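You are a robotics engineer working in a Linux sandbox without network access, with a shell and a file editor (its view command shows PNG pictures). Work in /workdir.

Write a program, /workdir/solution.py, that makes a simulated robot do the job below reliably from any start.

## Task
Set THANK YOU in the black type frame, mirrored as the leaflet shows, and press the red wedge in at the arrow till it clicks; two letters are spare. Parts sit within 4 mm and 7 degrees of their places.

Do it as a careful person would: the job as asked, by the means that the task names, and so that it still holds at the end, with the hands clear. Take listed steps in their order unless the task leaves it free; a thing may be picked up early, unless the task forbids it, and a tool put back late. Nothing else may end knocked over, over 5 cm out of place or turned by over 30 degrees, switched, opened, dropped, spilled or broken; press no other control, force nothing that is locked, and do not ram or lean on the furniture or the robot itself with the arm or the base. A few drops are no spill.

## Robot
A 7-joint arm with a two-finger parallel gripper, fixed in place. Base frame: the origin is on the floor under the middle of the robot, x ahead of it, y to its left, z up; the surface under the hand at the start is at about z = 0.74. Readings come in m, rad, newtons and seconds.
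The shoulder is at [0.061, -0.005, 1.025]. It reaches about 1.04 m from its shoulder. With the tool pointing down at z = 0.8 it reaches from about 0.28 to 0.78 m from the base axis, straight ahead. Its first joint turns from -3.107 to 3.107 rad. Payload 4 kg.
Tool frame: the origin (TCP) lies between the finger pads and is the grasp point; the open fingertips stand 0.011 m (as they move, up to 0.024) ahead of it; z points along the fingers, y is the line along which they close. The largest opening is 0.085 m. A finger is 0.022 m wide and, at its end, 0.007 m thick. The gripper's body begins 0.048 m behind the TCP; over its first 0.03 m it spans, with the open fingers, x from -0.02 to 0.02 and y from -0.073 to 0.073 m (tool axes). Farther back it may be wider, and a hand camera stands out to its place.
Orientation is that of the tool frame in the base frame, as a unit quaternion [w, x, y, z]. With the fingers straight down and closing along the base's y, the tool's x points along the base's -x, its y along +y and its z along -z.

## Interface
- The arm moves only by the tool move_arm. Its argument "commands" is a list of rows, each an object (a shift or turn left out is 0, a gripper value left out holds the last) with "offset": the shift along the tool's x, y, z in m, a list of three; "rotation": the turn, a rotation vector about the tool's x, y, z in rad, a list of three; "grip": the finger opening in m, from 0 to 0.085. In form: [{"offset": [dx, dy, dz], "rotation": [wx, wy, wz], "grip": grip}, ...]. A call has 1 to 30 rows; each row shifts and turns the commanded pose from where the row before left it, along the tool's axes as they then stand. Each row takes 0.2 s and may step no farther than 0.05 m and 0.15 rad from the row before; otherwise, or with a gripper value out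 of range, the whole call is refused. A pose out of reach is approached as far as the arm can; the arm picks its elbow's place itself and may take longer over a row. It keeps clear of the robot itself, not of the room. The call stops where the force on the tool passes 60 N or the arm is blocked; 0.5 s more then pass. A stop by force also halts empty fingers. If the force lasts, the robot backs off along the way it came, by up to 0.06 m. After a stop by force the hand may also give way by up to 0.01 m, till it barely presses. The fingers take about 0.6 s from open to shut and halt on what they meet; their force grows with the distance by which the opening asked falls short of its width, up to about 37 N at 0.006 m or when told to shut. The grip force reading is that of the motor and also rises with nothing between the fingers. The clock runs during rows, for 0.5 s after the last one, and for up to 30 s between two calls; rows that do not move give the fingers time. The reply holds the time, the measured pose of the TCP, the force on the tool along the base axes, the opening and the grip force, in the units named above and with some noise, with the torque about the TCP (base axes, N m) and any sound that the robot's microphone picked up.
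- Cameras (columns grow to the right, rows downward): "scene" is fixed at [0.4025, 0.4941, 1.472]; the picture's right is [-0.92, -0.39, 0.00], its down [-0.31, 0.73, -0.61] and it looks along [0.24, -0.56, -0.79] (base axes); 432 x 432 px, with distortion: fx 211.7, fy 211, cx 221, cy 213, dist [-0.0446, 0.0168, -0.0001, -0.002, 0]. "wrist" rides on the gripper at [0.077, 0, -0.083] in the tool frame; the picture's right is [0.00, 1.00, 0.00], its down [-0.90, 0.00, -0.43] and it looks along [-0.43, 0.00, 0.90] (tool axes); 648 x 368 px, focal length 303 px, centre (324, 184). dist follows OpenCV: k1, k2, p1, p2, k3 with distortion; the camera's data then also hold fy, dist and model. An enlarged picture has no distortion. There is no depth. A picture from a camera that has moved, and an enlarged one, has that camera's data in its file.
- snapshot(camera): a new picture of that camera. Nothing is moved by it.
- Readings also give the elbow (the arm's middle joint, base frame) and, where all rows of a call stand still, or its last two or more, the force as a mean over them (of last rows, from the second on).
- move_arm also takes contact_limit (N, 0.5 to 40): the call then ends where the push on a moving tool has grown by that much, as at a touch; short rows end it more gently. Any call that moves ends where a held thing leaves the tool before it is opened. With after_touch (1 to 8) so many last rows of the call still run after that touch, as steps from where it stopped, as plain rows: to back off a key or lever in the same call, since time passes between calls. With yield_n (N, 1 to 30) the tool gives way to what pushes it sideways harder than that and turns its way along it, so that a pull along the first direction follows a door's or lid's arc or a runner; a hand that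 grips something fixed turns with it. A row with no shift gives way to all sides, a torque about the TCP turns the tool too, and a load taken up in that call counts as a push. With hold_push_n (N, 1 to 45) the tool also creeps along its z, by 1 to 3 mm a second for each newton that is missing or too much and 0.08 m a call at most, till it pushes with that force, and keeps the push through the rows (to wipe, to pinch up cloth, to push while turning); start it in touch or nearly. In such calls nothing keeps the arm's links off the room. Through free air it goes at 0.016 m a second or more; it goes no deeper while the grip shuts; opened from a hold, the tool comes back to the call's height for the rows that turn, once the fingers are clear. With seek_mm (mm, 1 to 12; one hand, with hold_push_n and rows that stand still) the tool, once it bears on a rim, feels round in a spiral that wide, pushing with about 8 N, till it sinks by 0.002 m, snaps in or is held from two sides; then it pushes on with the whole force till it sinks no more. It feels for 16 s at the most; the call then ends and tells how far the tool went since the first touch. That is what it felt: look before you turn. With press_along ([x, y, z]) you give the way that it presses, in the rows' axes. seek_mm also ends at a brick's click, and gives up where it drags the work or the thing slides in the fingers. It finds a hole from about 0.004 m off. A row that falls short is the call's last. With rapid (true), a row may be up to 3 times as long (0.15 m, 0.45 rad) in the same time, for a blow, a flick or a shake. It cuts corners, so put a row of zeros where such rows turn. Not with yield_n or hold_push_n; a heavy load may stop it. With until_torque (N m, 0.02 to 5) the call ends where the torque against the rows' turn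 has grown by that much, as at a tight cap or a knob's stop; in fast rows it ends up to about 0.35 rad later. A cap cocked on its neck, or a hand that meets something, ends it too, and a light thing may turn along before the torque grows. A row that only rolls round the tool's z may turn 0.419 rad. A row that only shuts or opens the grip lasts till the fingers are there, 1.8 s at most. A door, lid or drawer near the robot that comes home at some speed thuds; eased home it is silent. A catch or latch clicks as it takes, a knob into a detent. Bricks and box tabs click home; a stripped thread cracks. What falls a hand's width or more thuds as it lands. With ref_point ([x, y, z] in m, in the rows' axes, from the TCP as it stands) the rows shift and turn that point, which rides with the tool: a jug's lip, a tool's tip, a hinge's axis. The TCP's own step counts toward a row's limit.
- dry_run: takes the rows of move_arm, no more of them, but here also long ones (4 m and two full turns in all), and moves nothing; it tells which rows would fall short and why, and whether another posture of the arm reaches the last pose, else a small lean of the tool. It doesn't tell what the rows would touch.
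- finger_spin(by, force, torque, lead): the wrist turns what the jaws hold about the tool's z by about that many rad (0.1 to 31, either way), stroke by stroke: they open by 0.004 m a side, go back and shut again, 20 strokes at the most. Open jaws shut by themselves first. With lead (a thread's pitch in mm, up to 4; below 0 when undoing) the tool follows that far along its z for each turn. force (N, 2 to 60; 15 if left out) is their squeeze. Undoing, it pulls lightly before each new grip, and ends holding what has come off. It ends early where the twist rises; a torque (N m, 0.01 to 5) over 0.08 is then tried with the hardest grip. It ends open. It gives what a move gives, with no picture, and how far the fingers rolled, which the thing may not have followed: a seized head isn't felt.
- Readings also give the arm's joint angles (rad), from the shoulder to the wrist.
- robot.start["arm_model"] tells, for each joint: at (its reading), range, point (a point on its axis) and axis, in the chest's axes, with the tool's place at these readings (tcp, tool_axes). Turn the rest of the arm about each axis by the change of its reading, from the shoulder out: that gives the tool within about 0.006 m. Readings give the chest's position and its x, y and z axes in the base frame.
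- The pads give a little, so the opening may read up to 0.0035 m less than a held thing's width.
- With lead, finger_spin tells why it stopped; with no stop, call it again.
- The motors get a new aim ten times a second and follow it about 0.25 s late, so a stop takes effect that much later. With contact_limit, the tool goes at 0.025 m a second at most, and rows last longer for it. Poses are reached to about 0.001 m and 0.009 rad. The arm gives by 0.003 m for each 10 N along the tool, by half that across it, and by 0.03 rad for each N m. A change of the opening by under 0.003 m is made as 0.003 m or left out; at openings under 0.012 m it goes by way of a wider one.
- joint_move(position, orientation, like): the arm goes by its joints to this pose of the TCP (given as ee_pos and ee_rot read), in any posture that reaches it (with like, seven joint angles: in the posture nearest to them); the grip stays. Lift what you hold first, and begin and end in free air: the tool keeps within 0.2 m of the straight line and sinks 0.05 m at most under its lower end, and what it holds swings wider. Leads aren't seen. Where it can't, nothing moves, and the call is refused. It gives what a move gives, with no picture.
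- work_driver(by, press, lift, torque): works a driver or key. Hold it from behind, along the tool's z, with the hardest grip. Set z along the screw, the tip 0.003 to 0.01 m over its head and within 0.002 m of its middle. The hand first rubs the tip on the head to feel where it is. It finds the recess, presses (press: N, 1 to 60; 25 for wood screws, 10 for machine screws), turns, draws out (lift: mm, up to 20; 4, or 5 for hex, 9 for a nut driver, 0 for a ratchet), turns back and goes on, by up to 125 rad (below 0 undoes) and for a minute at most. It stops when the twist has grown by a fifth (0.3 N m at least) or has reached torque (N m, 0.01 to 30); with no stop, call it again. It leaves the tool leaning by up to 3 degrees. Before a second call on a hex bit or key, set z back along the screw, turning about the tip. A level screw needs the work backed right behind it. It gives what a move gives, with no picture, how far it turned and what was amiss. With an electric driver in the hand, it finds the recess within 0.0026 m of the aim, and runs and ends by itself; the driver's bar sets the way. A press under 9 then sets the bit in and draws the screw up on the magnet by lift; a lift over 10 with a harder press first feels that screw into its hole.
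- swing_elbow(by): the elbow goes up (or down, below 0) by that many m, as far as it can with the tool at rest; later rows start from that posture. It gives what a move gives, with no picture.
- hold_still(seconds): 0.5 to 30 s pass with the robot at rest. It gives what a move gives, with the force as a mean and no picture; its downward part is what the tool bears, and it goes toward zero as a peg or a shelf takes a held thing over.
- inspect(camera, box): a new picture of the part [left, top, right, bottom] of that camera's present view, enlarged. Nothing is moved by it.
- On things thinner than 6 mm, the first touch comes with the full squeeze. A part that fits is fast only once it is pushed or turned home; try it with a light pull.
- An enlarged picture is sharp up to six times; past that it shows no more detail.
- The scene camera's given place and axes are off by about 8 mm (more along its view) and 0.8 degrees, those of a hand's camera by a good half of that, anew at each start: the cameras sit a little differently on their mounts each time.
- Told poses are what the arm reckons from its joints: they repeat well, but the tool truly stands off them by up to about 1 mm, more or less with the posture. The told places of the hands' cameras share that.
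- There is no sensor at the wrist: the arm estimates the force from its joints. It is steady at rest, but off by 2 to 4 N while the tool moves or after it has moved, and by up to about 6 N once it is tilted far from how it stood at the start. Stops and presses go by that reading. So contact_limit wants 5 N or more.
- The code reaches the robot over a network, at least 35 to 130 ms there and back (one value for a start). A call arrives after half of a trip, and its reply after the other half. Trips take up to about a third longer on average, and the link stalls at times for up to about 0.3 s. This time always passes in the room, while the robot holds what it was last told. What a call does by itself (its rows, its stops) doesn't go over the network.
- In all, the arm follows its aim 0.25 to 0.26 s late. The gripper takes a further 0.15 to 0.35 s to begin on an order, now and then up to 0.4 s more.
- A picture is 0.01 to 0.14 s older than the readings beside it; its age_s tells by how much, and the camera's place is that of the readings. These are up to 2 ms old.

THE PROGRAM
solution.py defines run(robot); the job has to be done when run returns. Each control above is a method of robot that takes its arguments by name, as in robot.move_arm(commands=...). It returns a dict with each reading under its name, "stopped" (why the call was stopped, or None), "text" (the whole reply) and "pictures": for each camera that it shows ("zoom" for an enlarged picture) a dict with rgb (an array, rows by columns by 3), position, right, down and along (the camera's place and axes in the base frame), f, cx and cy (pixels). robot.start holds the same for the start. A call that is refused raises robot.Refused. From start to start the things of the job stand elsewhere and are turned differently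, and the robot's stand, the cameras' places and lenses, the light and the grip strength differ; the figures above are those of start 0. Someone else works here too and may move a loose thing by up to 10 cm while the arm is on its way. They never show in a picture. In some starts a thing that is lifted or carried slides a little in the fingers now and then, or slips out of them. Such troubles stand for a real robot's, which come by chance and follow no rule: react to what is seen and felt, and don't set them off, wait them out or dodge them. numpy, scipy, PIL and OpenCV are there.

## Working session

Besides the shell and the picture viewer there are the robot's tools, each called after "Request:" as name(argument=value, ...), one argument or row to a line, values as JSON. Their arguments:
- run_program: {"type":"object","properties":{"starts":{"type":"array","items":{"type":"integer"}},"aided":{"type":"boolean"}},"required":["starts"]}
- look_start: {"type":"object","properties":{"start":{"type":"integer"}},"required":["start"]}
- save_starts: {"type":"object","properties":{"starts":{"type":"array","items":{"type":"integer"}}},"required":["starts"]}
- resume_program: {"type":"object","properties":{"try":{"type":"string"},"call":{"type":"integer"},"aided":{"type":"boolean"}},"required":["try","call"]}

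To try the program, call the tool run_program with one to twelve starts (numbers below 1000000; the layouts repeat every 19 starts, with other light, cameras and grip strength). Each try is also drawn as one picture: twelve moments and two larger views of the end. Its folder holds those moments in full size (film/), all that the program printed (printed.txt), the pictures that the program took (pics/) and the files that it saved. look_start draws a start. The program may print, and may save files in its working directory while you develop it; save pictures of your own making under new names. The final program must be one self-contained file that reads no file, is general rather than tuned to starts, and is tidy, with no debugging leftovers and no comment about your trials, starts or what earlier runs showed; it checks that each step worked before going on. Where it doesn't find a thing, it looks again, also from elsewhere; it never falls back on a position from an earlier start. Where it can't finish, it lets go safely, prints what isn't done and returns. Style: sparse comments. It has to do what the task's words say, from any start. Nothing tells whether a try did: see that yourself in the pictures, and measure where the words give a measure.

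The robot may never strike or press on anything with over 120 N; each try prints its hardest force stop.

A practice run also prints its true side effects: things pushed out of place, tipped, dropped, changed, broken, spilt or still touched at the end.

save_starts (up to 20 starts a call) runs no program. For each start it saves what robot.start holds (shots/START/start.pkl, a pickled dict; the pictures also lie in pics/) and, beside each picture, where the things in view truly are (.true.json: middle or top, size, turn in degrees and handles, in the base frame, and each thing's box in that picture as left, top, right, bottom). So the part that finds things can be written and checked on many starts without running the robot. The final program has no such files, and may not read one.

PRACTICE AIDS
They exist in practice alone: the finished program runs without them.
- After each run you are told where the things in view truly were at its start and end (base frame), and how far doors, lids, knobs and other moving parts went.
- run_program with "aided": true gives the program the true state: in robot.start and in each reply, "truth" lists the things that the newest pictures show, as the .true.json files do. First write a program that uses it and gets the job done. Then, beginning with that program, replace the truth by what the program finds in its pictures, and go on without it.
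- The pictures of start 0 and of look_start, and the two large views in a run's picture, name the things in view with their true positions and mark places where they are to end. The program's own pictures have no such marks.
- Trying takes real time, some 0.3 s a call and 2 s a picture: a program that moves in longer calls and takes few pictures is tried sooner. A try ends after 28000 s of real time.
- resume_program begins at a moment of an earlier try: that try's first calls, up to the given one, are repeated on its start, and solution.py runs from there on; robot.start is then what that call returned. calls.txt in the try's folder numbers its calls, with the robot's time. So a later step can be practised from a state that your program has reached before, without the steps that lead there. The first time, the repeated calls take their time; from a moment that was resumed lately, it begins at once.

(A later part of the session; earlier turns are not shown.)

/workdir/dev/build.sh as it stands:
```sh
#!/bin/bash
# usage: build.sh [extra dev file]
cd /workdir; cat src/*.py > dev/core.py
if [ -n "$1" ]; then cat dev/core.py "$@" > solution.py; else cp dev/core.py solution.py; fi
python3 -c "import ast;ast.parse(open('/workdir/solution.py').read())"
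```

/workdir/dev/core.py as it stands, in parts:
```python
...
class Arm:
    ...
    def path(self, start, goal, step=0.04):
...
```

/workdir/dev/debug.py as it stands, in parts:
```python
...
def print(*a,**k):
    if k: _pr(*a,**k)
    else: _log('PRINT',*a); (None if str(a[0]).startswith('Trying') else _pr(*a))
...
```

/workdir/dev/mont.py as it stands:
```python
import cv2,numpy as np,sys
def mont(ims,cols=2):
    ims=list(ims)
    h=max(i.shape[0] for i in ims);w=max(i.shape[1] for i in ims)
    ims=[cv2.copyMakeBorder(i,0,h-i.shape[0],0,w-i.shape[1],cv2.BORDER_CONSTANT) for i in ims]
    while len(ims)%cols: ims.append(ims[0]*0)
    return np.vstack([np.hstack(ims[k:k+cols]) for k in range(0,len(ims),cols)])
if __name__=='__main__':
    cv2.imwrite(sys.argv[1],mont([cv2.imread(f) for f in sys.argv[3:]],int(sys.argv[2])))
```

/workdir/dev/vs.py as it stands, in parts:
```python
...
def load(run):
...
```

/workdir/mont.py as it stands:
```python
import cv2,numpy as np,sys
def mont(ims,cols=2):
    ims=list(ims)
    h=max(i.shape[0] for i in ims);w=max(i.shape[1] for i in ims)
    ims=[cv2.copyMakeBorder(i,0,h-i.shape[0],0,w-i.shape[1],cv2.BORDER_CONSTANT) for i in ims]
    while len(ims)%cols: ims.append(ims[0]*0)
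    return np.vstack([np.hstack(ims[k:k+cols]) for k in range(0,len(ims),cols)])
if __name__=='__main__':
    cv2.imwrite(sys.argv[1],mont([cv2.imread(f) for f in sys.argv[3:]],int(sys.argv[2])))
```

View /workdir/v/s302.png

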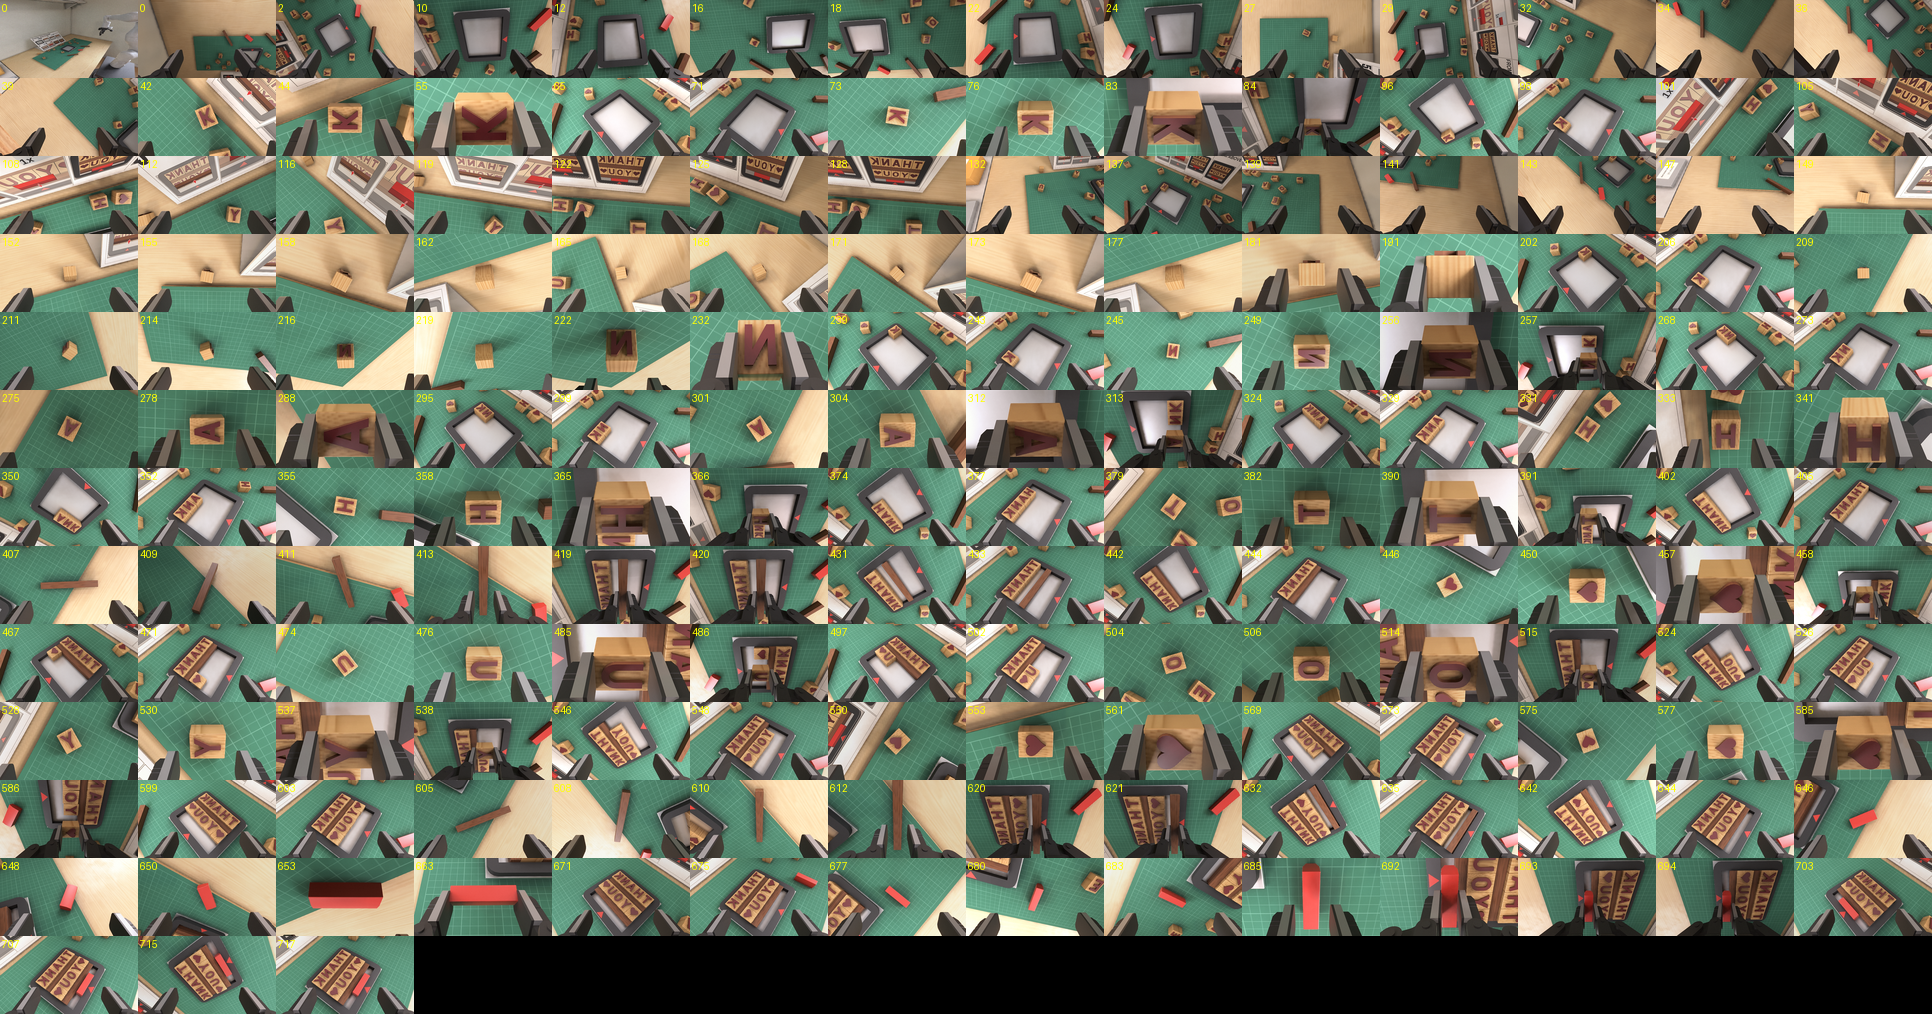

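View /workdir/v/s308.png

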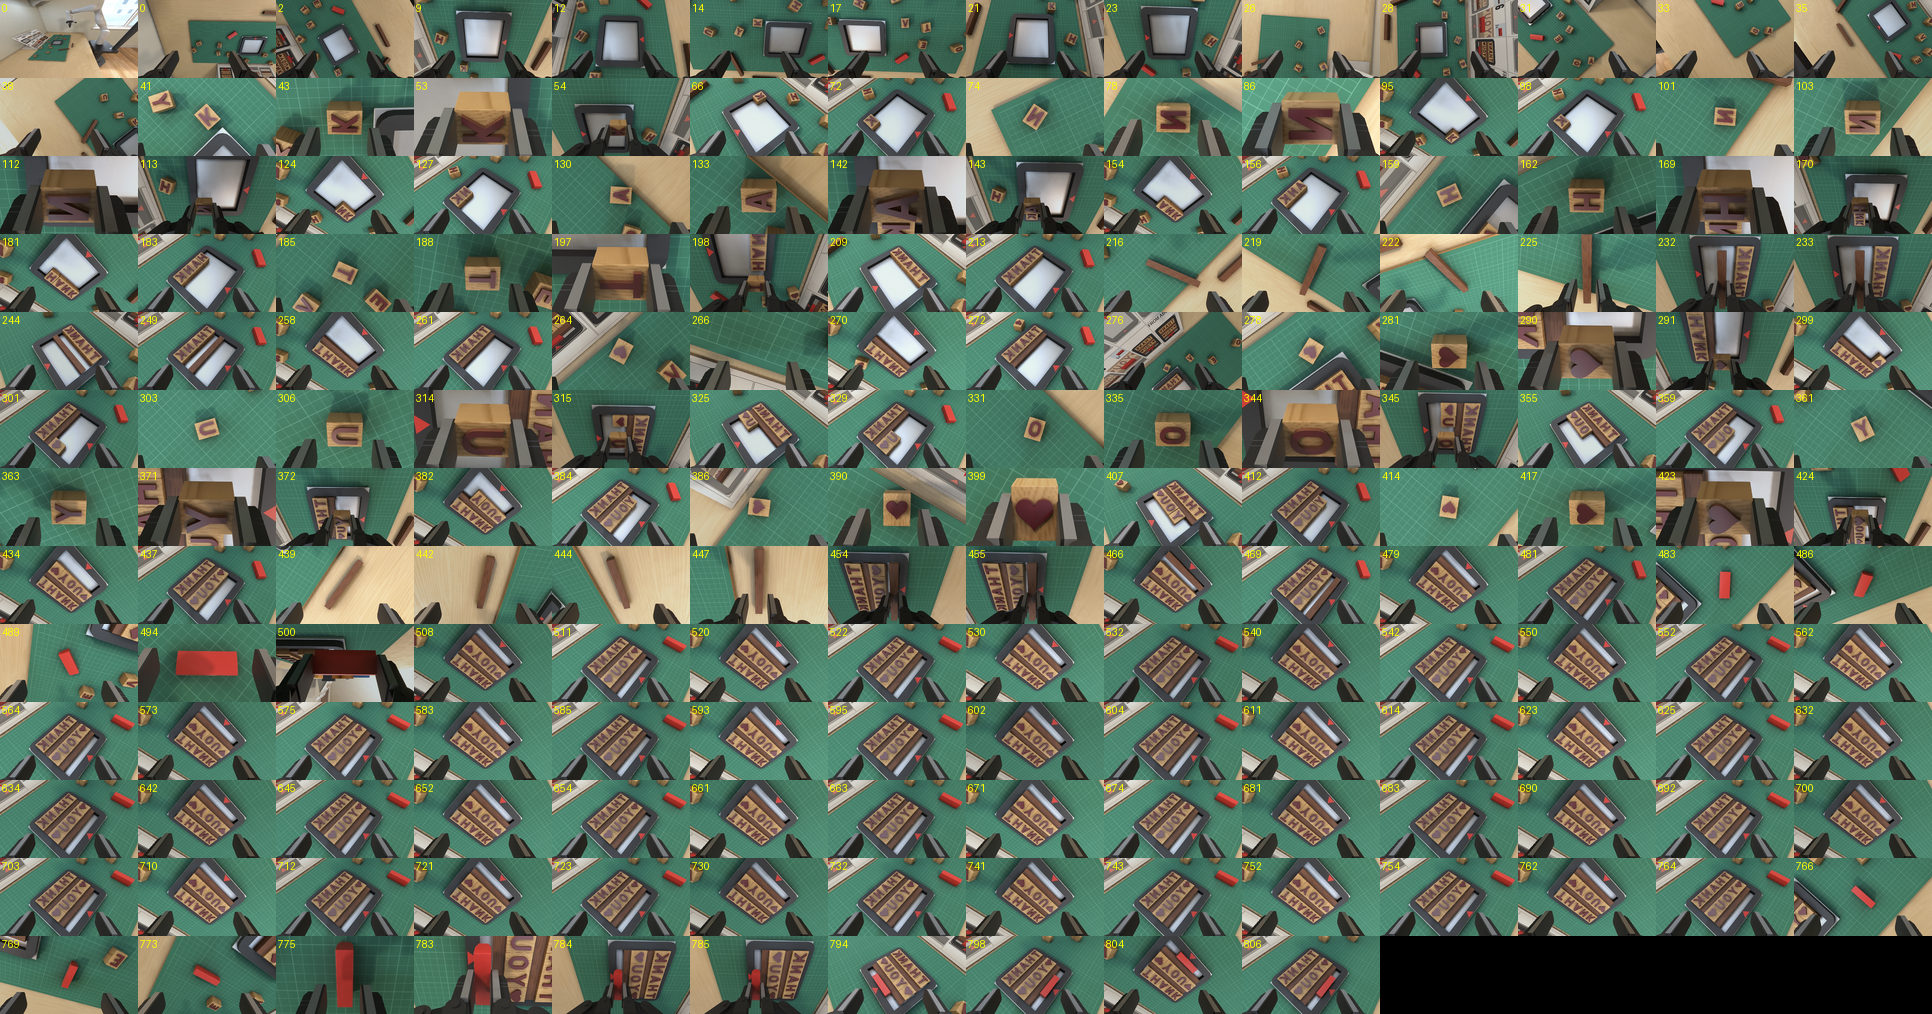

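View /workdir/v/s309.png

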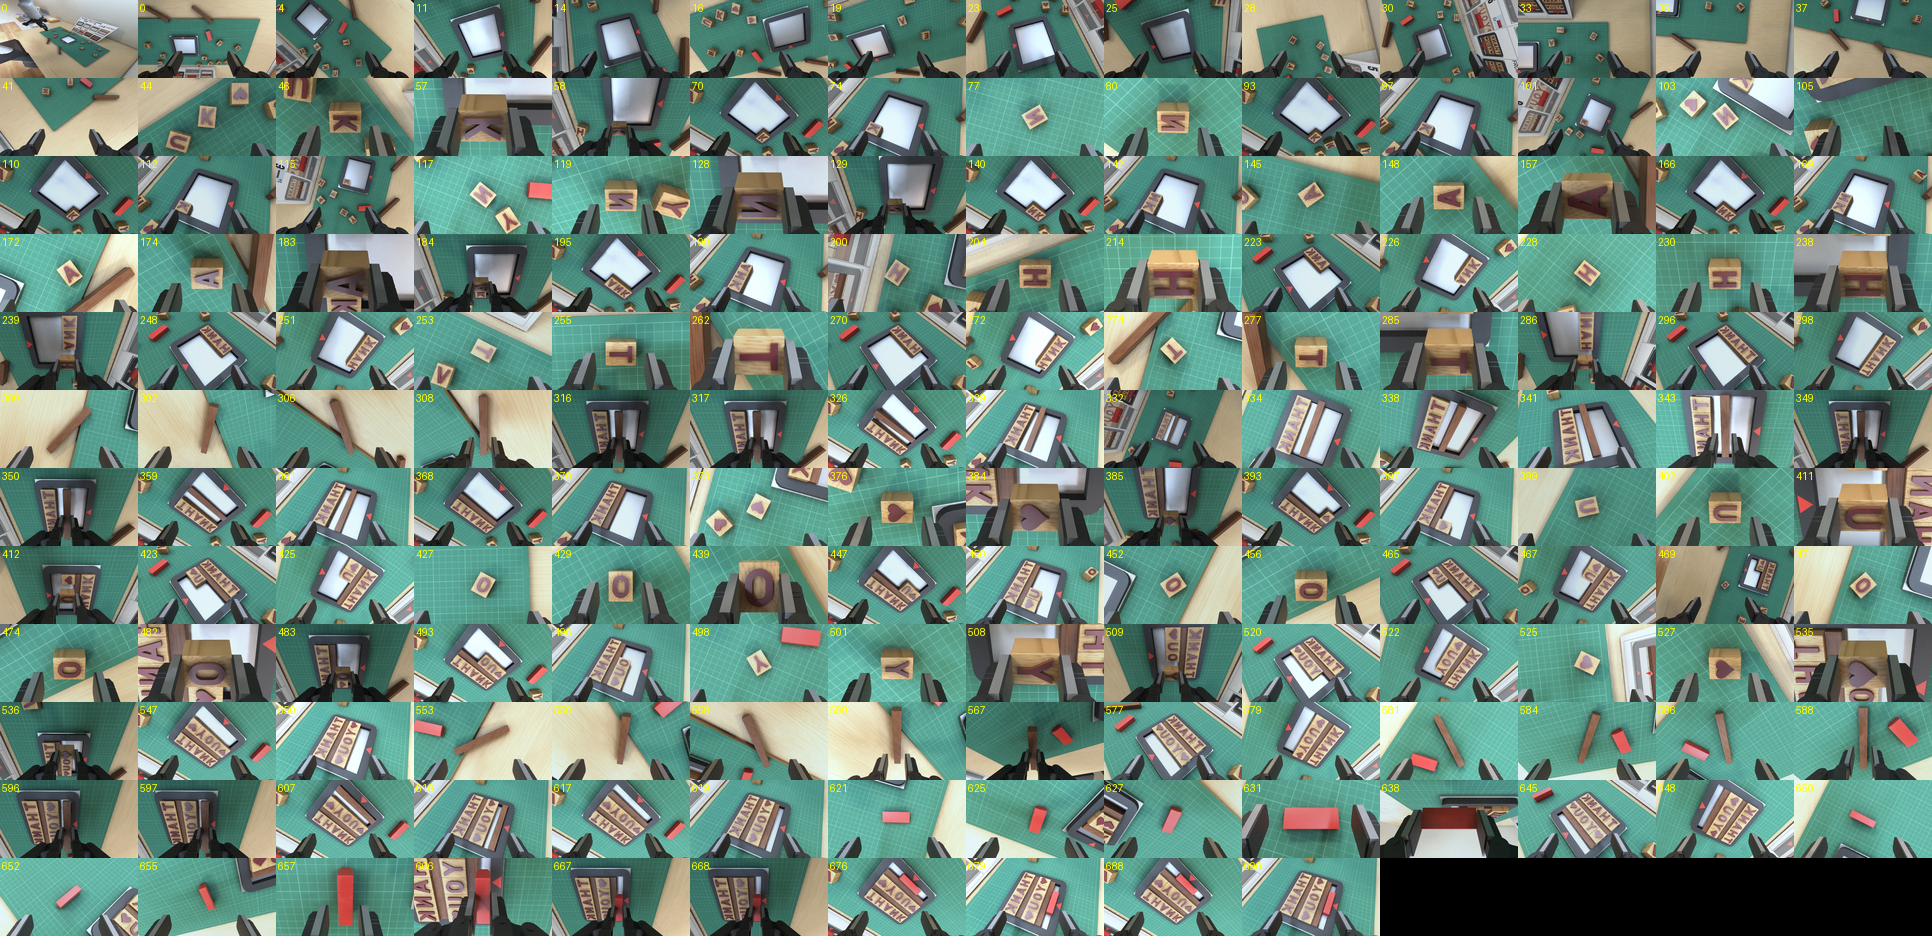

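```bash
cd /workdir && cp solution.py final_candidate_2.py && cp -r src src_bak_046 && ls -la dev && cat dev/debug.py && sed -n 478,530p runs/046_start308/calls.txt | tr '\n' ';'; ls runs/046_start308/pics | grep -E "^(479|481|508|511|520|522|762|764)_"; cat runs/046_start308/pics/511_zoom.json
```

```text
total 464
drwxr-xr-x  3 agent agent   4096 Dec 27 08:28 .
drwxr-xr-x 15 agent agent   4096 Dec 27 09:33 ..
drwxr-xr-x  2 agent agent   4096 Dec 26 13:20 __pycache__
-rw-r--r--  1 agent agent 188681 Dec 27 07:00 anchor.pkl
-rw-r--r--  1 agent agent   2161 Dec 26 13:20 base.py
-rwxr-xr-x  1 agent agent    251 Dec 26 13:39 build.sh
-rw-r--r--  1 agent agent   2692 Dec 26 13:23 cal0.py
-rw-r--r--  1 agent agent   2229 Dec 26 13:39 collect.py
-rw-r--r--  1 agent agent  84225 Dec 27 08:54 core.py
-rw-r--r--  1 agent agent   5528 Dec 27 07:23 debug.py
-rw-r--r--  1 agent agent   1823 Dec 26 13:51 ds.py
-rw-r--r--  1 agent agent    385 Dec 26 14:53 ed.py
-rw-r--r--  1 agent agent   1118 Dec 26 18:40 exp.py
-rw-r--r--  1 agent agent   1256 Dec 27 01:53 flat.py
-rw-r--r--  1 agent agent   2170 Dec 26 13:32 glyph0.py
-rw-r--r--  1 agent agent    144 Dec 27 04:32 hook.py
-rw-r--r--  1 agent agent    395 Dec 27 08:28 misread.py
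-rw-r--r--  1 agent agent   1217 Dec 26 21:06 mk_lean.py
-rw-r--r--  1 agent agent    470 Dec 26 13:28 mont.py
-rw-r--r--  1 agent agent    571 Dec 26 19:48 resume.py
-rw-r--r--  1 agent agent     16 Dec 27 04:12 resume.txt
-rw-r--r--  1 agent agent    618 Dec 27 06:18 sheet.py
-rw-r--r--  1 agent agent    771 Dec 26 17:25 stress.py
-rwxr-xr-x  1 agent agent    383 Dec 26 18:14 sum.sh
-rw-r--r--  1 agent agent   1627 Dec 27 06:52 t_207.py
-rw-r--r--  1 agent agent    597 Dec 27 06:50 t_T.py
-rw-r--r--  1 agent agent   3242 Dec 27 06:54 t_anchor.py
-rw-r--r--  1 agent agent    699 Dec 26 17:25 t_b.py
-rw-r--r--  1 agent agent   2180 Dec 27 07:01 t_bar2.py
-rw-r--r--  1 agent agent   1093 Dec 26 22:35 t_cal.py
-rw-r--r--  1 agent agent   1283 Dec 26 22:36 t_cal2.py
-rw-r--r--  1 agent agent   1181 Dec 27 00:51 t_hem.py
-rw-r--r--  1 agent agent    801 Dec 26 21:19 t_lean.py
-rw-r--r--  1 agent agent    768 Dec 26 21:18 t_lean2.py
-rw-r--r--  1 agent agent    359 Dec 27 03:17 t_m.py
-rw-r--r--  1 agent agent    924 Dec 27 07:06 t_mc.py
-rw-r--r--  1 agent agent   1265 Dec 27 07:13 t_mc2.py
-rw-r--r--  1 agent agent   1439 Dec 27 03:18 t_over.py
-rw-r--r--  1 agent agent   1106 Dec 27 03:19 t_over2.py
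-rw-r--r--  1 agent agent   1181 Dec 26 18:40 t_r.py
-rw-r--r--  1 agent agent   1998 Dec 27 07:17 t_rev.py
-rw-r--r--  1 agent agent    961 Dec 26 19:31 t_sus.py
-rw-r--r--  1 agent agent    820 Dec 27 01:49 t_trk.py
-rw-r--r--  1 agent agent    811 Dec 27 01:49 t_trk2.py
-rw-r--r--  1 agent agent   1408 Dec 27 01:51 t_trk3.py
-rw-r--r--  1 agent agent    528 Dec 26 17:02 t_v.py
-rw-r--r--  1 agent agent    723 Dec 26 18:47 t_w.py
-rw-r--r--  1 agent agent   1298 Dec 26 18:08 t_z.py
-rw-r--r--  1 agent agent   1588 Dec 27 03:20 vs.py


# ---- dev only
import pickle as _pk, time as _tm, traceback as _tb, os as _os
np.set_printoptions(suppress=True,linewidth=200,precision=2)
_L=open('log.txt','w'); _S={}; _views=[]; _n=[0]
def _log(*a): print(f"[{_n[0]}]",*a,file=_L,flush=True)
def _kind(n): return 'bar' if 'bar' in n else 'wedge' if 'wedge' in n else 'heart' if 'heart' in n else n.split()[1].upper() if 'letter' in n else n
def _fmt(p):
    if p is None: return 'None'
    return f"{p.kind}@{p.centre*1000} top{top_side(p.T).astype(int)} yaw{np.degrees(heading(p.T[:3,0])):.0f} tilt{np.degrees(np.arccos(abs(p.T[2,:3]).max().clip(0,1))):.0f} s{p.score:.2f}"
def _wrap(cls,name,after=None):
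    f=getattr(cls,name)
    def g(self,*a,**k):
        t=_tm.process_time()
        try: r=f(self,*a,**k)
        except Exception as e:
            if not getattr(e,'_seen',0): _log('  EXC',name,repr(e)[8:60],*(((self.arm.at-self.arm.aim)[:3,3]*1000,self.arm.reply['wrist_force'],round(self.arm.gap*1000,1),self.arm.reply['grasp_force']) if hasattr(self,'arm') else ())); e._seen=1
            raise
        s=after(self,r,*a,**k) if after else ''
        if s is not None: _log(name,s,f'({_tm.process_time()-t:.1f}s)')
        return r
    setattr(cls,name,g)
_wrap(Bench,'calibrate',lambda s,r:f"frame {s.frame[:3,3]*1000} yaw {np.degrees(heading(s.frame[:3,0])):.2f} lens {(s.lens-LENS)[:3,3]*1000} bal {s.balance}")
_wrap(Bench,'map_bench',lambda s,r,v:f"mat {s.mat[:3,3]*1000} yaw {np.degrees(heading(s.mat[:3,0])):.2f} leaf {corners(s.leaflet[0])[[0,4]].ravel()*1000}")
_wrap(Bench,'survey',lambda s,r,a:' '.join(f'{p.kind}{p.score:.2f}' for p in s.parts)+f' suspects {[(round(float(a),2),b.round(2).tolist()[:2]) for a,b in s.suspects]}')
_wrap(Bench,'examine',lambda s,r,p,k=None:f"{k and k.kind} {p.round(3)} -> {_fmt(r[0])} nv{len(r[1])}")
_wrap(Bench,'track_frame',lambda s,r,v:f"moved {r*1000:.1f} {s.frame[:2,3]*1000} {np.degrees(heading(s.frame[:3,0])):.2f}" if r>.001 else None)
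_wrap(Handler,'take',lambda s,r,p,v,g:f"{_fmt(p)} ang {np.degrees(hand_angles(g.T)).round()} w{g.width*1000:.0f} o{g.opening*1000:.0f} gap{s.arm.gap*1000:.1f} strain{s.arm.strain(g.T):.2f}")
_wrap(Handler,'put_down',lambda s,r,p:_fmt(r))
_wrap(Handler,'recover'); _wrap(Setter,'close_up',lambda s,r,p:p.kind); _wrap(Setter,'press_wedge',lambda s,r,p:str(r))
_wrap(Setter,'review',lambda s,r:' | '.join(_short(s,p) for p in s.parts if s.over_frame(p.centre)))
def _short(s,p):
    if p.slot:
        d,a=s.misfit(p,p.slot)
        if abs(d[:2]).max()<.0012 and abs(d[2])<.002 and a<.03 and p.score>.5: return p.kind[:2]
        return f"{p.kind[:2]} d({' '.join(f'{v:.1f}' for v in d*1000)}) a{np.degrees(a):.0f} s{p.score:.2f}"
    return 'STRAY '+_fmt(p)
_wrap(Bench,'feel_height',lambda s,r,p:f'{r*1000:.2f}'); _wrap(Setter,'step',lambda s,r:None); _wrap(Setter,'fill',lambda s,r,sl:None)
_cl=Handler.check_load
def _check(self):
    before=self.load[1]; _cl(self); after=self.load[1]
    if after is not before: _log('  load CHANGED',(after-before)[:3,3]*1000,np.degrees(rotvec(after@inv(before))).round(1))
Handler.check_load=_check
_j=judge
def judge(*a,**k):
    _S['judged']=_j(*a,**k); return _S['judged']
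_dv=Bench.develop
def _develop(self,*a):
    v=_S['view']=_dv(self,*a); _views.append((_n[0],a[0]['rgb'],v.f,v.centre,v.tool,self.lens,a[2],self.balance,self.frame,self.mat,[tuple(b) for b in self.leaflet],[(p.kind,p.T,p.slot is not None) for p in self.parts],self.load)); return v
Bench.develop=_develop
class _R:
    def __init__(s,r): s.r=r; s.start=r.start; s.Refused=r.Refused
    def __getattr__(s,n):
        def f(**k):
            _n[0]+=1; o=getattr(s.r,n)(**k)
            if n not in('snapshot','inspect'):
                snd=[l for l in o['text'].split('\n') if any(w in l for w in('sound','click','thud','heard'))]
                if o['stopped'] or snd: _log('  !!',n,(o['stopped'] or '')[:50],[l[-120:] for l in snd],o['ee_pos'],o['wrist_force'])
            return o
        return f
_mv=Arm.move
def _move(self,*g,**k):
    r=_mv(self,*g,**k); b=_S.get('b')
    if g and b and b.frame is not None and k.get('step',1)<=.004:
        q=carry(inv(b.frame),self.at[:3,3]+self.at[:3,2]*tip_length(self.gap))
        _log('     tip',q*1000,'err',(self.at-g[-1])[:3,3]@b.frame[:3,:3]*1000,'F',np.array(self.reply['wrist_force'])@b.frame[:3,:3])
    return r
Arm.move=_move
_in=Bench.__init__
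def _init(self,r): _in(self,r); _S['b']=self
Bench.__init__=_init
_run=run
def run(robot):
    try: _run(_R(robot))
    finally:
        _pk.dump(_views,open('views.pkl','wb'))
_pr=print
def print(*a,**k):
    if k: _pr(*a,**k)
    else: _log('PRINT',*a); (None if str(a[0]).startswith('Trying') else _pr(*a))
_rp=Arm.unwind
def _unwind(self):
    g=self.aim; _log('  short by',np.array(apart(self.at,g)).round(3),'q',np.array(self.reply['joint angles']),'goal',g[:3,3],np.degrees(hand_angles(g)).round(),'at',np.degrees(hand_angles(self.at)).round(),np.array(self.posture(g)[:4])); _rp(self); _log('  unwound',np.array(self.reply['joint angles']),self.at[:3,3])
Arm.unwind=_unwind
_wrap(Handler,'slide',lambda s,r,p,sh:'shove '+_fmt(p)+f' shift {sh.shift*1000} top {sh.by_top}')
_ro=Bench.route
def _route(self,goal):
    try: return _ro(self,goal)
    except Trouble:
        _log('  NOWAY',[(X[:3,3],np.degrees(hand_angles(X)).round(),round(clearance(self.moving_solid(X),self.things())*1000)) for X in (self.arm.aim,goal)]); raise
Bench.route=_route
_wrap(Setter,'look_over',lambda s,r,a,b:f'SECOND LOOK -> {len(s.set_parts())}' if b<.1 else None)
478 813.9 s move_arm;479 815.9 s move_arm;480 815.9 s inspect;481 820.3 s move_arm;482 820.4 s inspect;483 828.5 s move_arm;484 829.3 s move_arm;485 830.6 s move_arm;486 831.8 s move_arm;487 833.1 s move_arm;488 835.1 s move_arm;489 835.1 s inspect;490 839.6 s move_arm;491 839.6 s inspect;492 847.6 s move_arm;493 848.4 s move_arm;494 849.1 s move_arm;495 850.5 s move_arm;496 851.6 s move_arm;497 852.9 s move_arm;498 854.9 s move_arm;499 855.0 s inspect;500 859.4 s move_arm;501 859.4 s inspect;502 867.4 s move_arm;503 868.1 s move_arm;504 868.9 s move_arm;505 869.8 s move_arm;506 871.1 s move_arm;507 872.2 s move_arm;508 873.6 s move_arm;509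 875.6 s move_arm;510 875.6 s inspect;511 880.1 s move_arm;512 880.1 s inspect;513 888.1 s move_arm;514 888.8 s move_arm;515 889.6 s move_arm;516 890.3 s move_arm;517 891.7 s move_arm;518 892.8 s move_arm;519 894.1 s move_arm;520 896.2 s move_arm;521 896.2 s inspect;522 900.7 s move_arm;523 900.7 s inspect;524 909.0 s move_arm;525 909.8 s move_arm;526 910.5 s move_arm;527 911.9 s move_arm;528 913.0 s move_arm;529 914.3 s move_arm;530 916.3 s move_arm;479_zoom.json
479_zoom.png
481_zoom.json
481_zoom.png
508_zoom.json
508_zoom.png
511_zoom.json
511_zoom.png
520_zoom.json
520_zoom.png
522_zoom.json
522_zoom.png
762_zoom.json
762_zoom.png
764_zoom.json
764_zoom.png
{"position": [0.5638, 0.084, 0.9512], "right": [-0.7669, -0.6417, -0.0066], "down": [-0.5749, 0.6916, -0.4373], "along": [0.2852, -0.3315, -0.8993], "f": 363.2, "cx": 324.6, "cy": 184.8, "age_s": 0.037}
```

```bash
cd /workdir && dev/build.sh dev/debug.py && cat dev/t_rev.py && cat dev/t_bar2.py
```

```text
# replay every recorded review with the present code; compare the count of set parts and the strays with the log
from vs import *
import copy,re,multiprocessing as mp,time
def one(run):
    V=load(run); ks=sorted(V); res=[]; prev=0
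    for l in open(f'../runs/{run}/log.txt'):
        m=re.match(r'\[(\d+)\] review (.*)\(',l)
        if not m: continue
        items=[x for x in m[2].split(' | ') if x.strip()]; n=int(m[1]); pair=[k for k in ks if k<=n][-2:]
        want=sum('STRAY' not in x for x in items); strays=len(items)-want
        before,prev=prev,want
        if not all(abs(V[k].f/V[ks[0]].f-1.2)<.03 for k in pair): continue
        if not (strays or want in (6,12,13) and run<'04' or run>='043' and want>=11): continue
        B=fake(V[pair[1]],Setter); B.parts=[Part(p.kind,p.T,1) for p in B.parts]
        for s in SLOTS[:before]:
            f=[p for p in B.parts if B.seated(p,s,np.array((3,24,3) if s.kind=='bar' else (4,3,9) if s.kind=='wedge' else (11,6,3))*MM,.2)]
            if not f: break
            f[0].slot=s
        views=[V[k] for k in pair]; B.find_frame=None
        try: B.track_frame(views)
        except TypeError: res.append((run,n,'lost frame')); continue
        for v in views: B.anchor(v)
        B.measure(views); known=list(B.parts); B.observe(views[0])
        if known!=B.parts: B.measure(views)
        got=len(B.set_parts()); st=[p for p in B.parts if not p.slot and B.over_frame(p.centre)]
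        res.append((run,n,'ok' if (got,len(st))==(want,strays) else f'DIFF log {want}+{strays} now {got}+{len(st)} '+' '.join(f'{p.kind}{B.in_frame(p)[:3,3]*1000}{p.score:.2f}' for p in st)+' || '+' '.join(x for x in items if 'STRAY' in x)[:200]))
    return res
if __name__=='__main__':
    runs=[d.split('/')[-2] for d in sorted(glob.glob('../runs/04[13]*/views.pkl')+glob.glob('../runs/030_start10[1-9]/views.pkl'))]
    with mp.Pool(2) as P: R=[r for rs in P.map(one,runs,1) for r in rs]
    print(len(R),'reviews'); [print(*r) for r in R if r[2]!='ok']
from vs import *
import core,copy,re
from PIL import Image
from t_anchor import slotted
def setup(s):
    V=load(f'043_start{s}')
    n=[int(re.match(r'\[(\d+)',l)[1]) for l in open(f'../runs/043_start{s}/log.txt') if re.search(r'review.*he \| ba d\(.* -1\d',l)][0]
    return V[n]
def pic(s,n,ref,lens,gap=0.085):
    f=glob.glob(f'/workdir/runs/042_start{s}/pics/{n:03d}_*.json')[0]
    j=json.load(open(f)); j['rgb']=np.array(Image.open(f[:-4]+'png').convert('RGB'))
    told=pose(Rotation.from_matrix(np.array([j[k] for k in ('right','down','along')]).T).as_matrix(),j['position'])@inv(LENS)
    v=View(j,told,lens,gap,ref.balance); v.n=n; return v
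def state(s,ref):
    ns=sorted(int(f.split('/')[-1][:3]) for f in glob.glob(f'/workdir/runs/042_start{s}/pics/0??_wrist.png'))[2:8]
    cv=[pic(s,n,ref,LENS) for n in ns]
    lens,frame,_=min((calibrate(cv,T) for T in round_about(ref.frame,1)),key=lambda r:r[2])
    B=fake(ref,Setter); ch=frame@inv(ref.frame); B.frame=frame; B.lens=lens
    B.parts=[Part(p.kind,ch@p.T,1) for p in ref.parts]
    slotted(B); bar=[p for p in B.parts if p.kind=='bar'][-1]; bar.slot=None
    return B
if __name__=='__main__':
  for s,pairs in ((200,((487,489),(603,605),(733,735))),(206,((498,501),(614,616),(757,759)))):
    ref=setup(s); B0=state(s,ref); print(s,'prior',B0.in_frame(B0.parts[-1])[:3,3]*1000,B0.parts[-1].kind,np.degrees(rotvec(B0.in_frame(B0.parts[-1]))))
    for ns in pairs:
      for dz,dy in ((0,0),(2,0),(0,1),(0,-1)):
        B=copy.deepcopy(B0); bar=B.parts[-1]; bar.T=shifted(bar.T,np.array([dy,0,dz])*MM)
        views=[pic(s,n,ref,B.lens) for n in ns]
        B.track_frame(views)
        for v in views: B.anchor(v)
        B.measure(views); a=f"{bool(bar.slot)} {B.in_frame(bar)[:3,3]*1000} {np.degrees(rotvec(B.in_frame(bar)))} s{bar.score:.2f} like {likeness(views,'bar',bar.T,B.things(bar)):.2f}"
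        k=list(B.parts); B.observe(views[0]); B.check_ink(views)
        print(' ',ns,len(B.set_parts()),a,'new',[(p.kind,B.in_frame(p)[:3,3]*1000) for p in B.parts if p not in k],'gone',[p.kind for p in k if p not in B.parts],[ (round(m,2),carry(inv(B.frame),q)*1000) for m,q in B.suspects if B.over_frame(q)])
```

Request:
run_program(
  starts=[308],
  aided=true,
)

```text
start 308: the program ran to its end; ended at 1010 s after 577 calls; force stops 0; side effects: none; picture: runs/047_start308/film.png
truly, at the start (base frame, m): letter t type block middle [0.668, -0.202, 0.762], turned 106.0 degrees; letter h type block middle [0.733, 0.009, 0.762], turned -26.0 degrees; letter a type block middle [0.646, -0.367, 0.762], turned -50.0 degrees; letter n type block middle [0.736, 0.357, 0.762], turned 32.0 degrees; letter k type block middle [0.679, 0.121, 0.762], turned 178.0 degrees; heart type block middle [0.752, -0.096, 0.762], turned 21.0 degrees; letter y type block middle [0.647, 0.183, 0.762], turned -116.0 degrees; letter o type block middle [0.594, -0.332, 0.762], turned 27.0 degrees; letter u type block middle [0.642, 0.287, 0.762], turned 152.0 degrees; heart type block middle [0.757, 0.197, 0.762], turned -60.0 degrees; spacing bar middle [0.497, 0.206, 0.758], turned -159.0 degrees; spacing bar middle [0.408, 0.08, 0.748], turned -92.0 degrees; red locking wedge middle [0.536, -0.128, 0.757], turned 130.0 degrees; letter e type block middle [0.605, -0.2, 0.762], turned -94.0 degrees; letter v type block middle [0.68, -0.13, 0.762], turned -85.0 degrees; black type frame middle [0.615, 0.015, 0.758], turned -90.0 degrees
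truly, at the end (base frame, m): letter t type block middle [0.652, -0.032, 0.767], turned -90.0 degrees; letter h type block middle [0.652, -0.008, 0.767], turned -90.0 degrees; letter a type block middle [0.652, 0.016, 0.767], turned -90.0 degrees; letter n type block middle [0.652, 0.04, 0.767], turned -90.0 degrees; letter k type block middle [0.652, 0.064, 0.767], turned -90.0 degrees; heart type block middle [0.608, 0.064, 0.767], turned -90.0 degrees; letter y type block middle [0.608, -0.008, 0.767], turned -90.0 degrees; letter o type block middle [0.608, 0.016, 0.767], turned 90.0 degrees; letter u type block middle [0.608, 0.04, 0.767], turned -90.0 degrees; heart type block middle [0.608, -0.032, 0.767], turned -90.0 degrees; spacing bar middle [0.63, 0.016, 0.763], turned -90.0 degrees; spacing bar middle [0.586, 0.016, 0.763], turned -90.0 degrees; red locking wedge middle [0.571, 0.015, 0.766], turned 90.0 degrees; black type frame middle [0.615, 0.015, 0.758], turned -90.0 degrees; green project board middle [0.615, 0.015, 0.745], turned -90.0 degrees; letter v type block middle [0.68, -0.13, 0.762], turned -85.0 degrees
THANK YOU is set and the wedge has clicked in.
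```

```bash
cd /workdir/dev && cat vs.py && grep -E "review|close_up|tip" ../runs/047_start308/log.txt | tail -32 | cut -c1-220; sed -n 1,25p t_anchor.py
```

```text
import sys,pickle,numpy as np,cv2
sys.path.insert(0,'/workdir/dev'); sys.path.insert(0,'/workdir')
from core import *
from mont import mont
np.set_printoptions(suppress=True,linewidth=200,precision=2)
def load(run):
    out={}
    for n,rgb,f,c,tool,lens,gap,bal,frame,mat,leaf,parts,ld in pickle.load(open(f'/workdir/runs/{run}/views.pkl','rb')):
        v=View(dict(rgb=rgb,f=f,cx=c[0],cy=c[1]),tool,lens,gap,bal)
        v.n,v.frame,v.mat,v.load,v.lens,v.gap=n,frame,mat,ld,lens,gap
        v.leaflet=[Box(*b) for b in leaf]
        v.parts=[Part(k,T) for k,T,s in parts]
        out.setdefault(n,v)
    return out
def draw(v,items,s=2,blockers=(),reach=None):
    im=cv2.resize(v.rgb.astype(np.uint8)[...,::-1],None,fx=s,fy=s,interpolation=cv2.INTER_CUBIC).copy()
    for kind,T in items:
        m=match_edges(v,kind,T,(reach or 1)*MM,blockers)
        for p in v.project(m.point): cv2.circle(im,tuple(((p+.5)*s-.5).round().astype(int)),1,(0,255,255),-1)
        if reach:
            for p,st in zip(v.project(m.point+m.normal*m.miss[:,None]),m.strength): cv2.circle(im,tuple(((p+.5)*s-.5).round().astype(int)),1,(255,0,255) if st>.5 else (255,128,0),-1)
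    cv2.putText(im,str(v.n),(5,20),0,.7,(0,0,255),2)
    return im
import json,glob
def fake(v,cls=Bench):
    b=cls.__new__(cls); b.frame,b.mat,b.leaflet,b.parts,b.suspects,b.load,b.lens,b.balance=v.frame,v.mat,list(v.leaflet),list(v.parts),[],v.load,v.lens,v.balance
    b.dismissed=[]; b.setbacks=0; b.dice=np.random.default_rng(0)
    return b
def survey_views(V): return [v for v in V.values() if v.frame is not None][:6]
[467]      tip [ -0.52 -44.19  12.26] err [-0.42 -0.02 -0.04] F [0.5 0.2 2.1]
[468]      tip [ -0.65 -41.86  12.46] err [-0.62 -1.33  0.16] F [ 0.7 -3.2  2.6]
[469] close_up bar (0.1s)
[473] review K | N | A | H | T | ba d(-0.3 1.5 0.0) a0 s0.92 | he | U | O | Y | he | ba d(-0.4 1.8 0.0) a0 s0.75 (5.1s)
[476]      tip [ -0.55 -43.86  11.97] err [-0.44  0.42 -0.34] F [-1.2 -0.3  1. ]
[477]      tip [ -0.71 -41.7   12.66] err [-0.64 -1.2   0.36] F [-1.8 -3.7  2.4]
[478] close_up bar (0.0s)
[482] review K | N | A | H | T | ba d(-0.3 1.5 0.0) a0 s0.87 | he | U | O | Y | he | ba d(-0.4 1.8 0.0) a0 s0.74 (5.1s)
[486]      tip [ -0.28 -44.    12.36] err [-0.28  0.32  0.06] F [ 0.4 -0.1  1.1]
[487]      tip [ -0.08 -41.87  12.26] err [-0.08 -1.3  -0.04] F [ 0.4 -3.3  2. ]
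[488] close_up bar (0.1s)
[492] review K | N | A | H | T | ba d(-0.3 1.5 0.0) a0 s0.88 | he | U | O | Y | he | ba d(-0.4 1.9 0.0) a0 s0.75 (4.9s)
[496]      tip [ -0.29 -44.1   12.36] err [-0.32  0.14  0.05] F [-0.4 -0.8 -0.2]
[497]      tip [ -0.25 -41.61  12.96] err [-0.32 -0.9   0.65] F [-0.5 -2.8  1.6]
[498] close_up bar (0.0s)
[502] review K | N | A | H | T | ba d(-0.4 1.5 0.0) a0 s0.88 | he | U | O | Y | he | ba d(-0.5 1.8 0.0) a0 s0.76 (5.3s)
[507]      tip [ -0.46 -44.47  11.95] err [-0.36 -0.19 -0.35] F [-0.3 -0.8  0.3]
[508]      tip [ -0.79 -41.6   13.15] err [-0.76 -1.13  0.85] F [-0.2 -2.9  1.4]
[509] close_up bar (0.1s)
[513] review K | N | A | H | T | ba d(-0.3 1.5 -0.0) a0 s0.90 | he | U | O | Y | he | ba d(-0.5 1.9 0.0) a0 s0.73 (3.3s)
[518]      tip [ -0.51 -44.16  11.95] err [-0.44  0.01 -0.36] F [-0.3 -0.5  1.5]
[519]      tip [ -0.11 -41.9   12.55] err [-0.04 -1.19  0.24] F [ 0.39 -4.2   2.8 ]
[520] close_up bar (0.0s)
[524] review K | N | A | H | T | ba d(-0.3 1.5 -0.0) a0 s0.88 | he | U | O | Y | he | ba d(-0.4 1.8 0.0) a0 s0.73 (3.3s)
[529]      tip [  0.15 -44.89  12.35] err [ 0.05 -0.63  0.05] F [ 0.4 -0.9  1.5]
[530]      tip [ -0.01 -41.76  13.15] err [-0.05 -1.23  0.85] F [ 0.1 -2.4  3.5]
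[531] close_up bar (0.0s)
[535] review K | N | A | H | T | ba d(-0.2 1.6 0.0) a0 s0.91 | he | U | O | Y | he | ba (3.1s)
[559]      tip [  0.06 -44.2   16.76] err [ 0.14 -0.09 -0.36] F [ 0.6 -0.8  1. ]
[567] review K | N | A | H | T | ba d(-0.2 1.5 0.0) a0 s0.90 | he | U | O | Y | he | ba | we (5.4s)
[572]      tip [ -0.58 -45.06  21.75] err [-0.33 -0.95 12.75] F [-1.41 -6.5  23.  ]
[577] review K | N | A | H | T | ba d(-0.4 1.6 0.0) a0 s0.87 | he | U | O | Y | he | ba | we (5.7s)
from vs import *
import copy,re,multiprocessing as mp
def ff(B,views,start,grow,**o):
    bl=[Box(T,half+grow*MM) for p in B.parts for T,half in p.solid]
    return fit(views,'frame',start,bl,**o)
OPT={'cur':(1,(4,3,2,1.2,1),LEVEL),'short':(1,(2,1.2,1),LEVEL),'flat':(1,(4,3,2,1.2,1),FLAT),'g3':(3,(4,3,2,1.2,1),LEVEL),'g3s':(3,(2.5,2,1.2,1),LEVEL),'g5':(5,(4,3,2,1.2,1),LEVEL),'g4flat':(4,(4,3,2,1.2,1),FLAT)}
def trial(B0,views0):
    out={}
    for name,(grow,reaches,give) in OPT.items():
        B=copy.deepcopy(B0); views=[copy.copy(v) for v in views0]
        fr,found=ff(B,views,B.frame,grow,give=FLAT)
        ch=fr@inv(B.frame); moved=apart(fr,B.frame)[0]
        for p in B.parts:
            if p.slot: p.T=ch@p.T
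        B.frame=fr; sh=[];fs=[]
        for v in views:
            seen,f=ff(B,[v],B.frame,grow,give=give,reaches=reaches); sh.append(apart(seen,B.frame)[0]); fs.append(f)
            if f>.6: v.camera=B.frame@inv(seen)@v.camera
        ps=[p for p in B.parts if p.slot and p.kind in GLYPHS]
        js=[judge(views,p.kind,p.T,B.things(p),reaches=(3,2,1.2,1),give=LEVEL) for p in ps]
        out[name]=(found,moved*1000,max(sh)*1000,min(fs),np.mean([j.score for j in js]),np.median([abs(B.in_frame(j)[2,3]*1000-10) for j in js]))
    return out
def slotted(B):
    for p in B.parts: p.score=1
    for s in SLOTS:
```

```bash
cd /workdir && cat > dev/loops.py <<'E'
import sys,glob,json,os
for d in sorted(sum((glob.glob(f'/workdir/runs/{r}_start*') for r in sys.argv[1:]),[])):
    fs=sorted(glob.glob(d+'/pics/*.json'),key=lambda f:int(os.path.basename(f).split('_')[0]))
    J=[json.load(open(f)) for f in fs]; f0=[j['f'] for f,j in zip(fs,J) if 'wrist' in f][0]
    s=''.join('r' if abs(j['f']/f0-1.2)<.03 else ' ' for j in J)
    print(os.path.basename(d),len(fs),''.join(str(min(9,len(x)//2)) for x in s.split()))
E
python3 dev/loops.py 042 046; grep -h -A0 -E "review" runs/04[1345]*/log.txt | grep -o -E "ba d\([^)]*\) a[0-9]+" | awk '{y=$3+0; if (y>-6) print (y>=0?int(y*2+.5):-int(-y*2+.5))/2, $5}' | sort -n | uniq -c | tr '\n' ';'
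```

```text
042_start200 214 11111112111111111111111121112
042_start201 133 111111121111111212
042_start202 142 1111111121111111212
042_start203 170 11111111211111111111212
042_start204 133 111111112111111212
042_start205 138 1111111121111111212
042_start206 199 111111112111111111111111212
042_start207 246 11111111112111111111111111111212
042_start208 135 111111121111112112
042_start209 164 1111111121111111111212
042_start210 118 111111211111212
042_start211 146 11111112111111112112
046_start300 134 111111112111111212
046_start301 161 1111111121111111111212
046_start302 171 11111111112111111212
046_start303 135 111111121111112112
046_start304 148 11111111211111111212
046_start305 118 111111211111212
046_start306 135 111111211111112112
046_start307 134 111111121111111212
046_start308 178 11111121111111292
046_start309 164 11111111111211111111212
046_start310 147 11111121111111111212
046_start311 137 111111211111111212
      1 0 a0;      9 1 a0;     33 1.5 a0;      1 1.5 a1;      1 2 a0;
```

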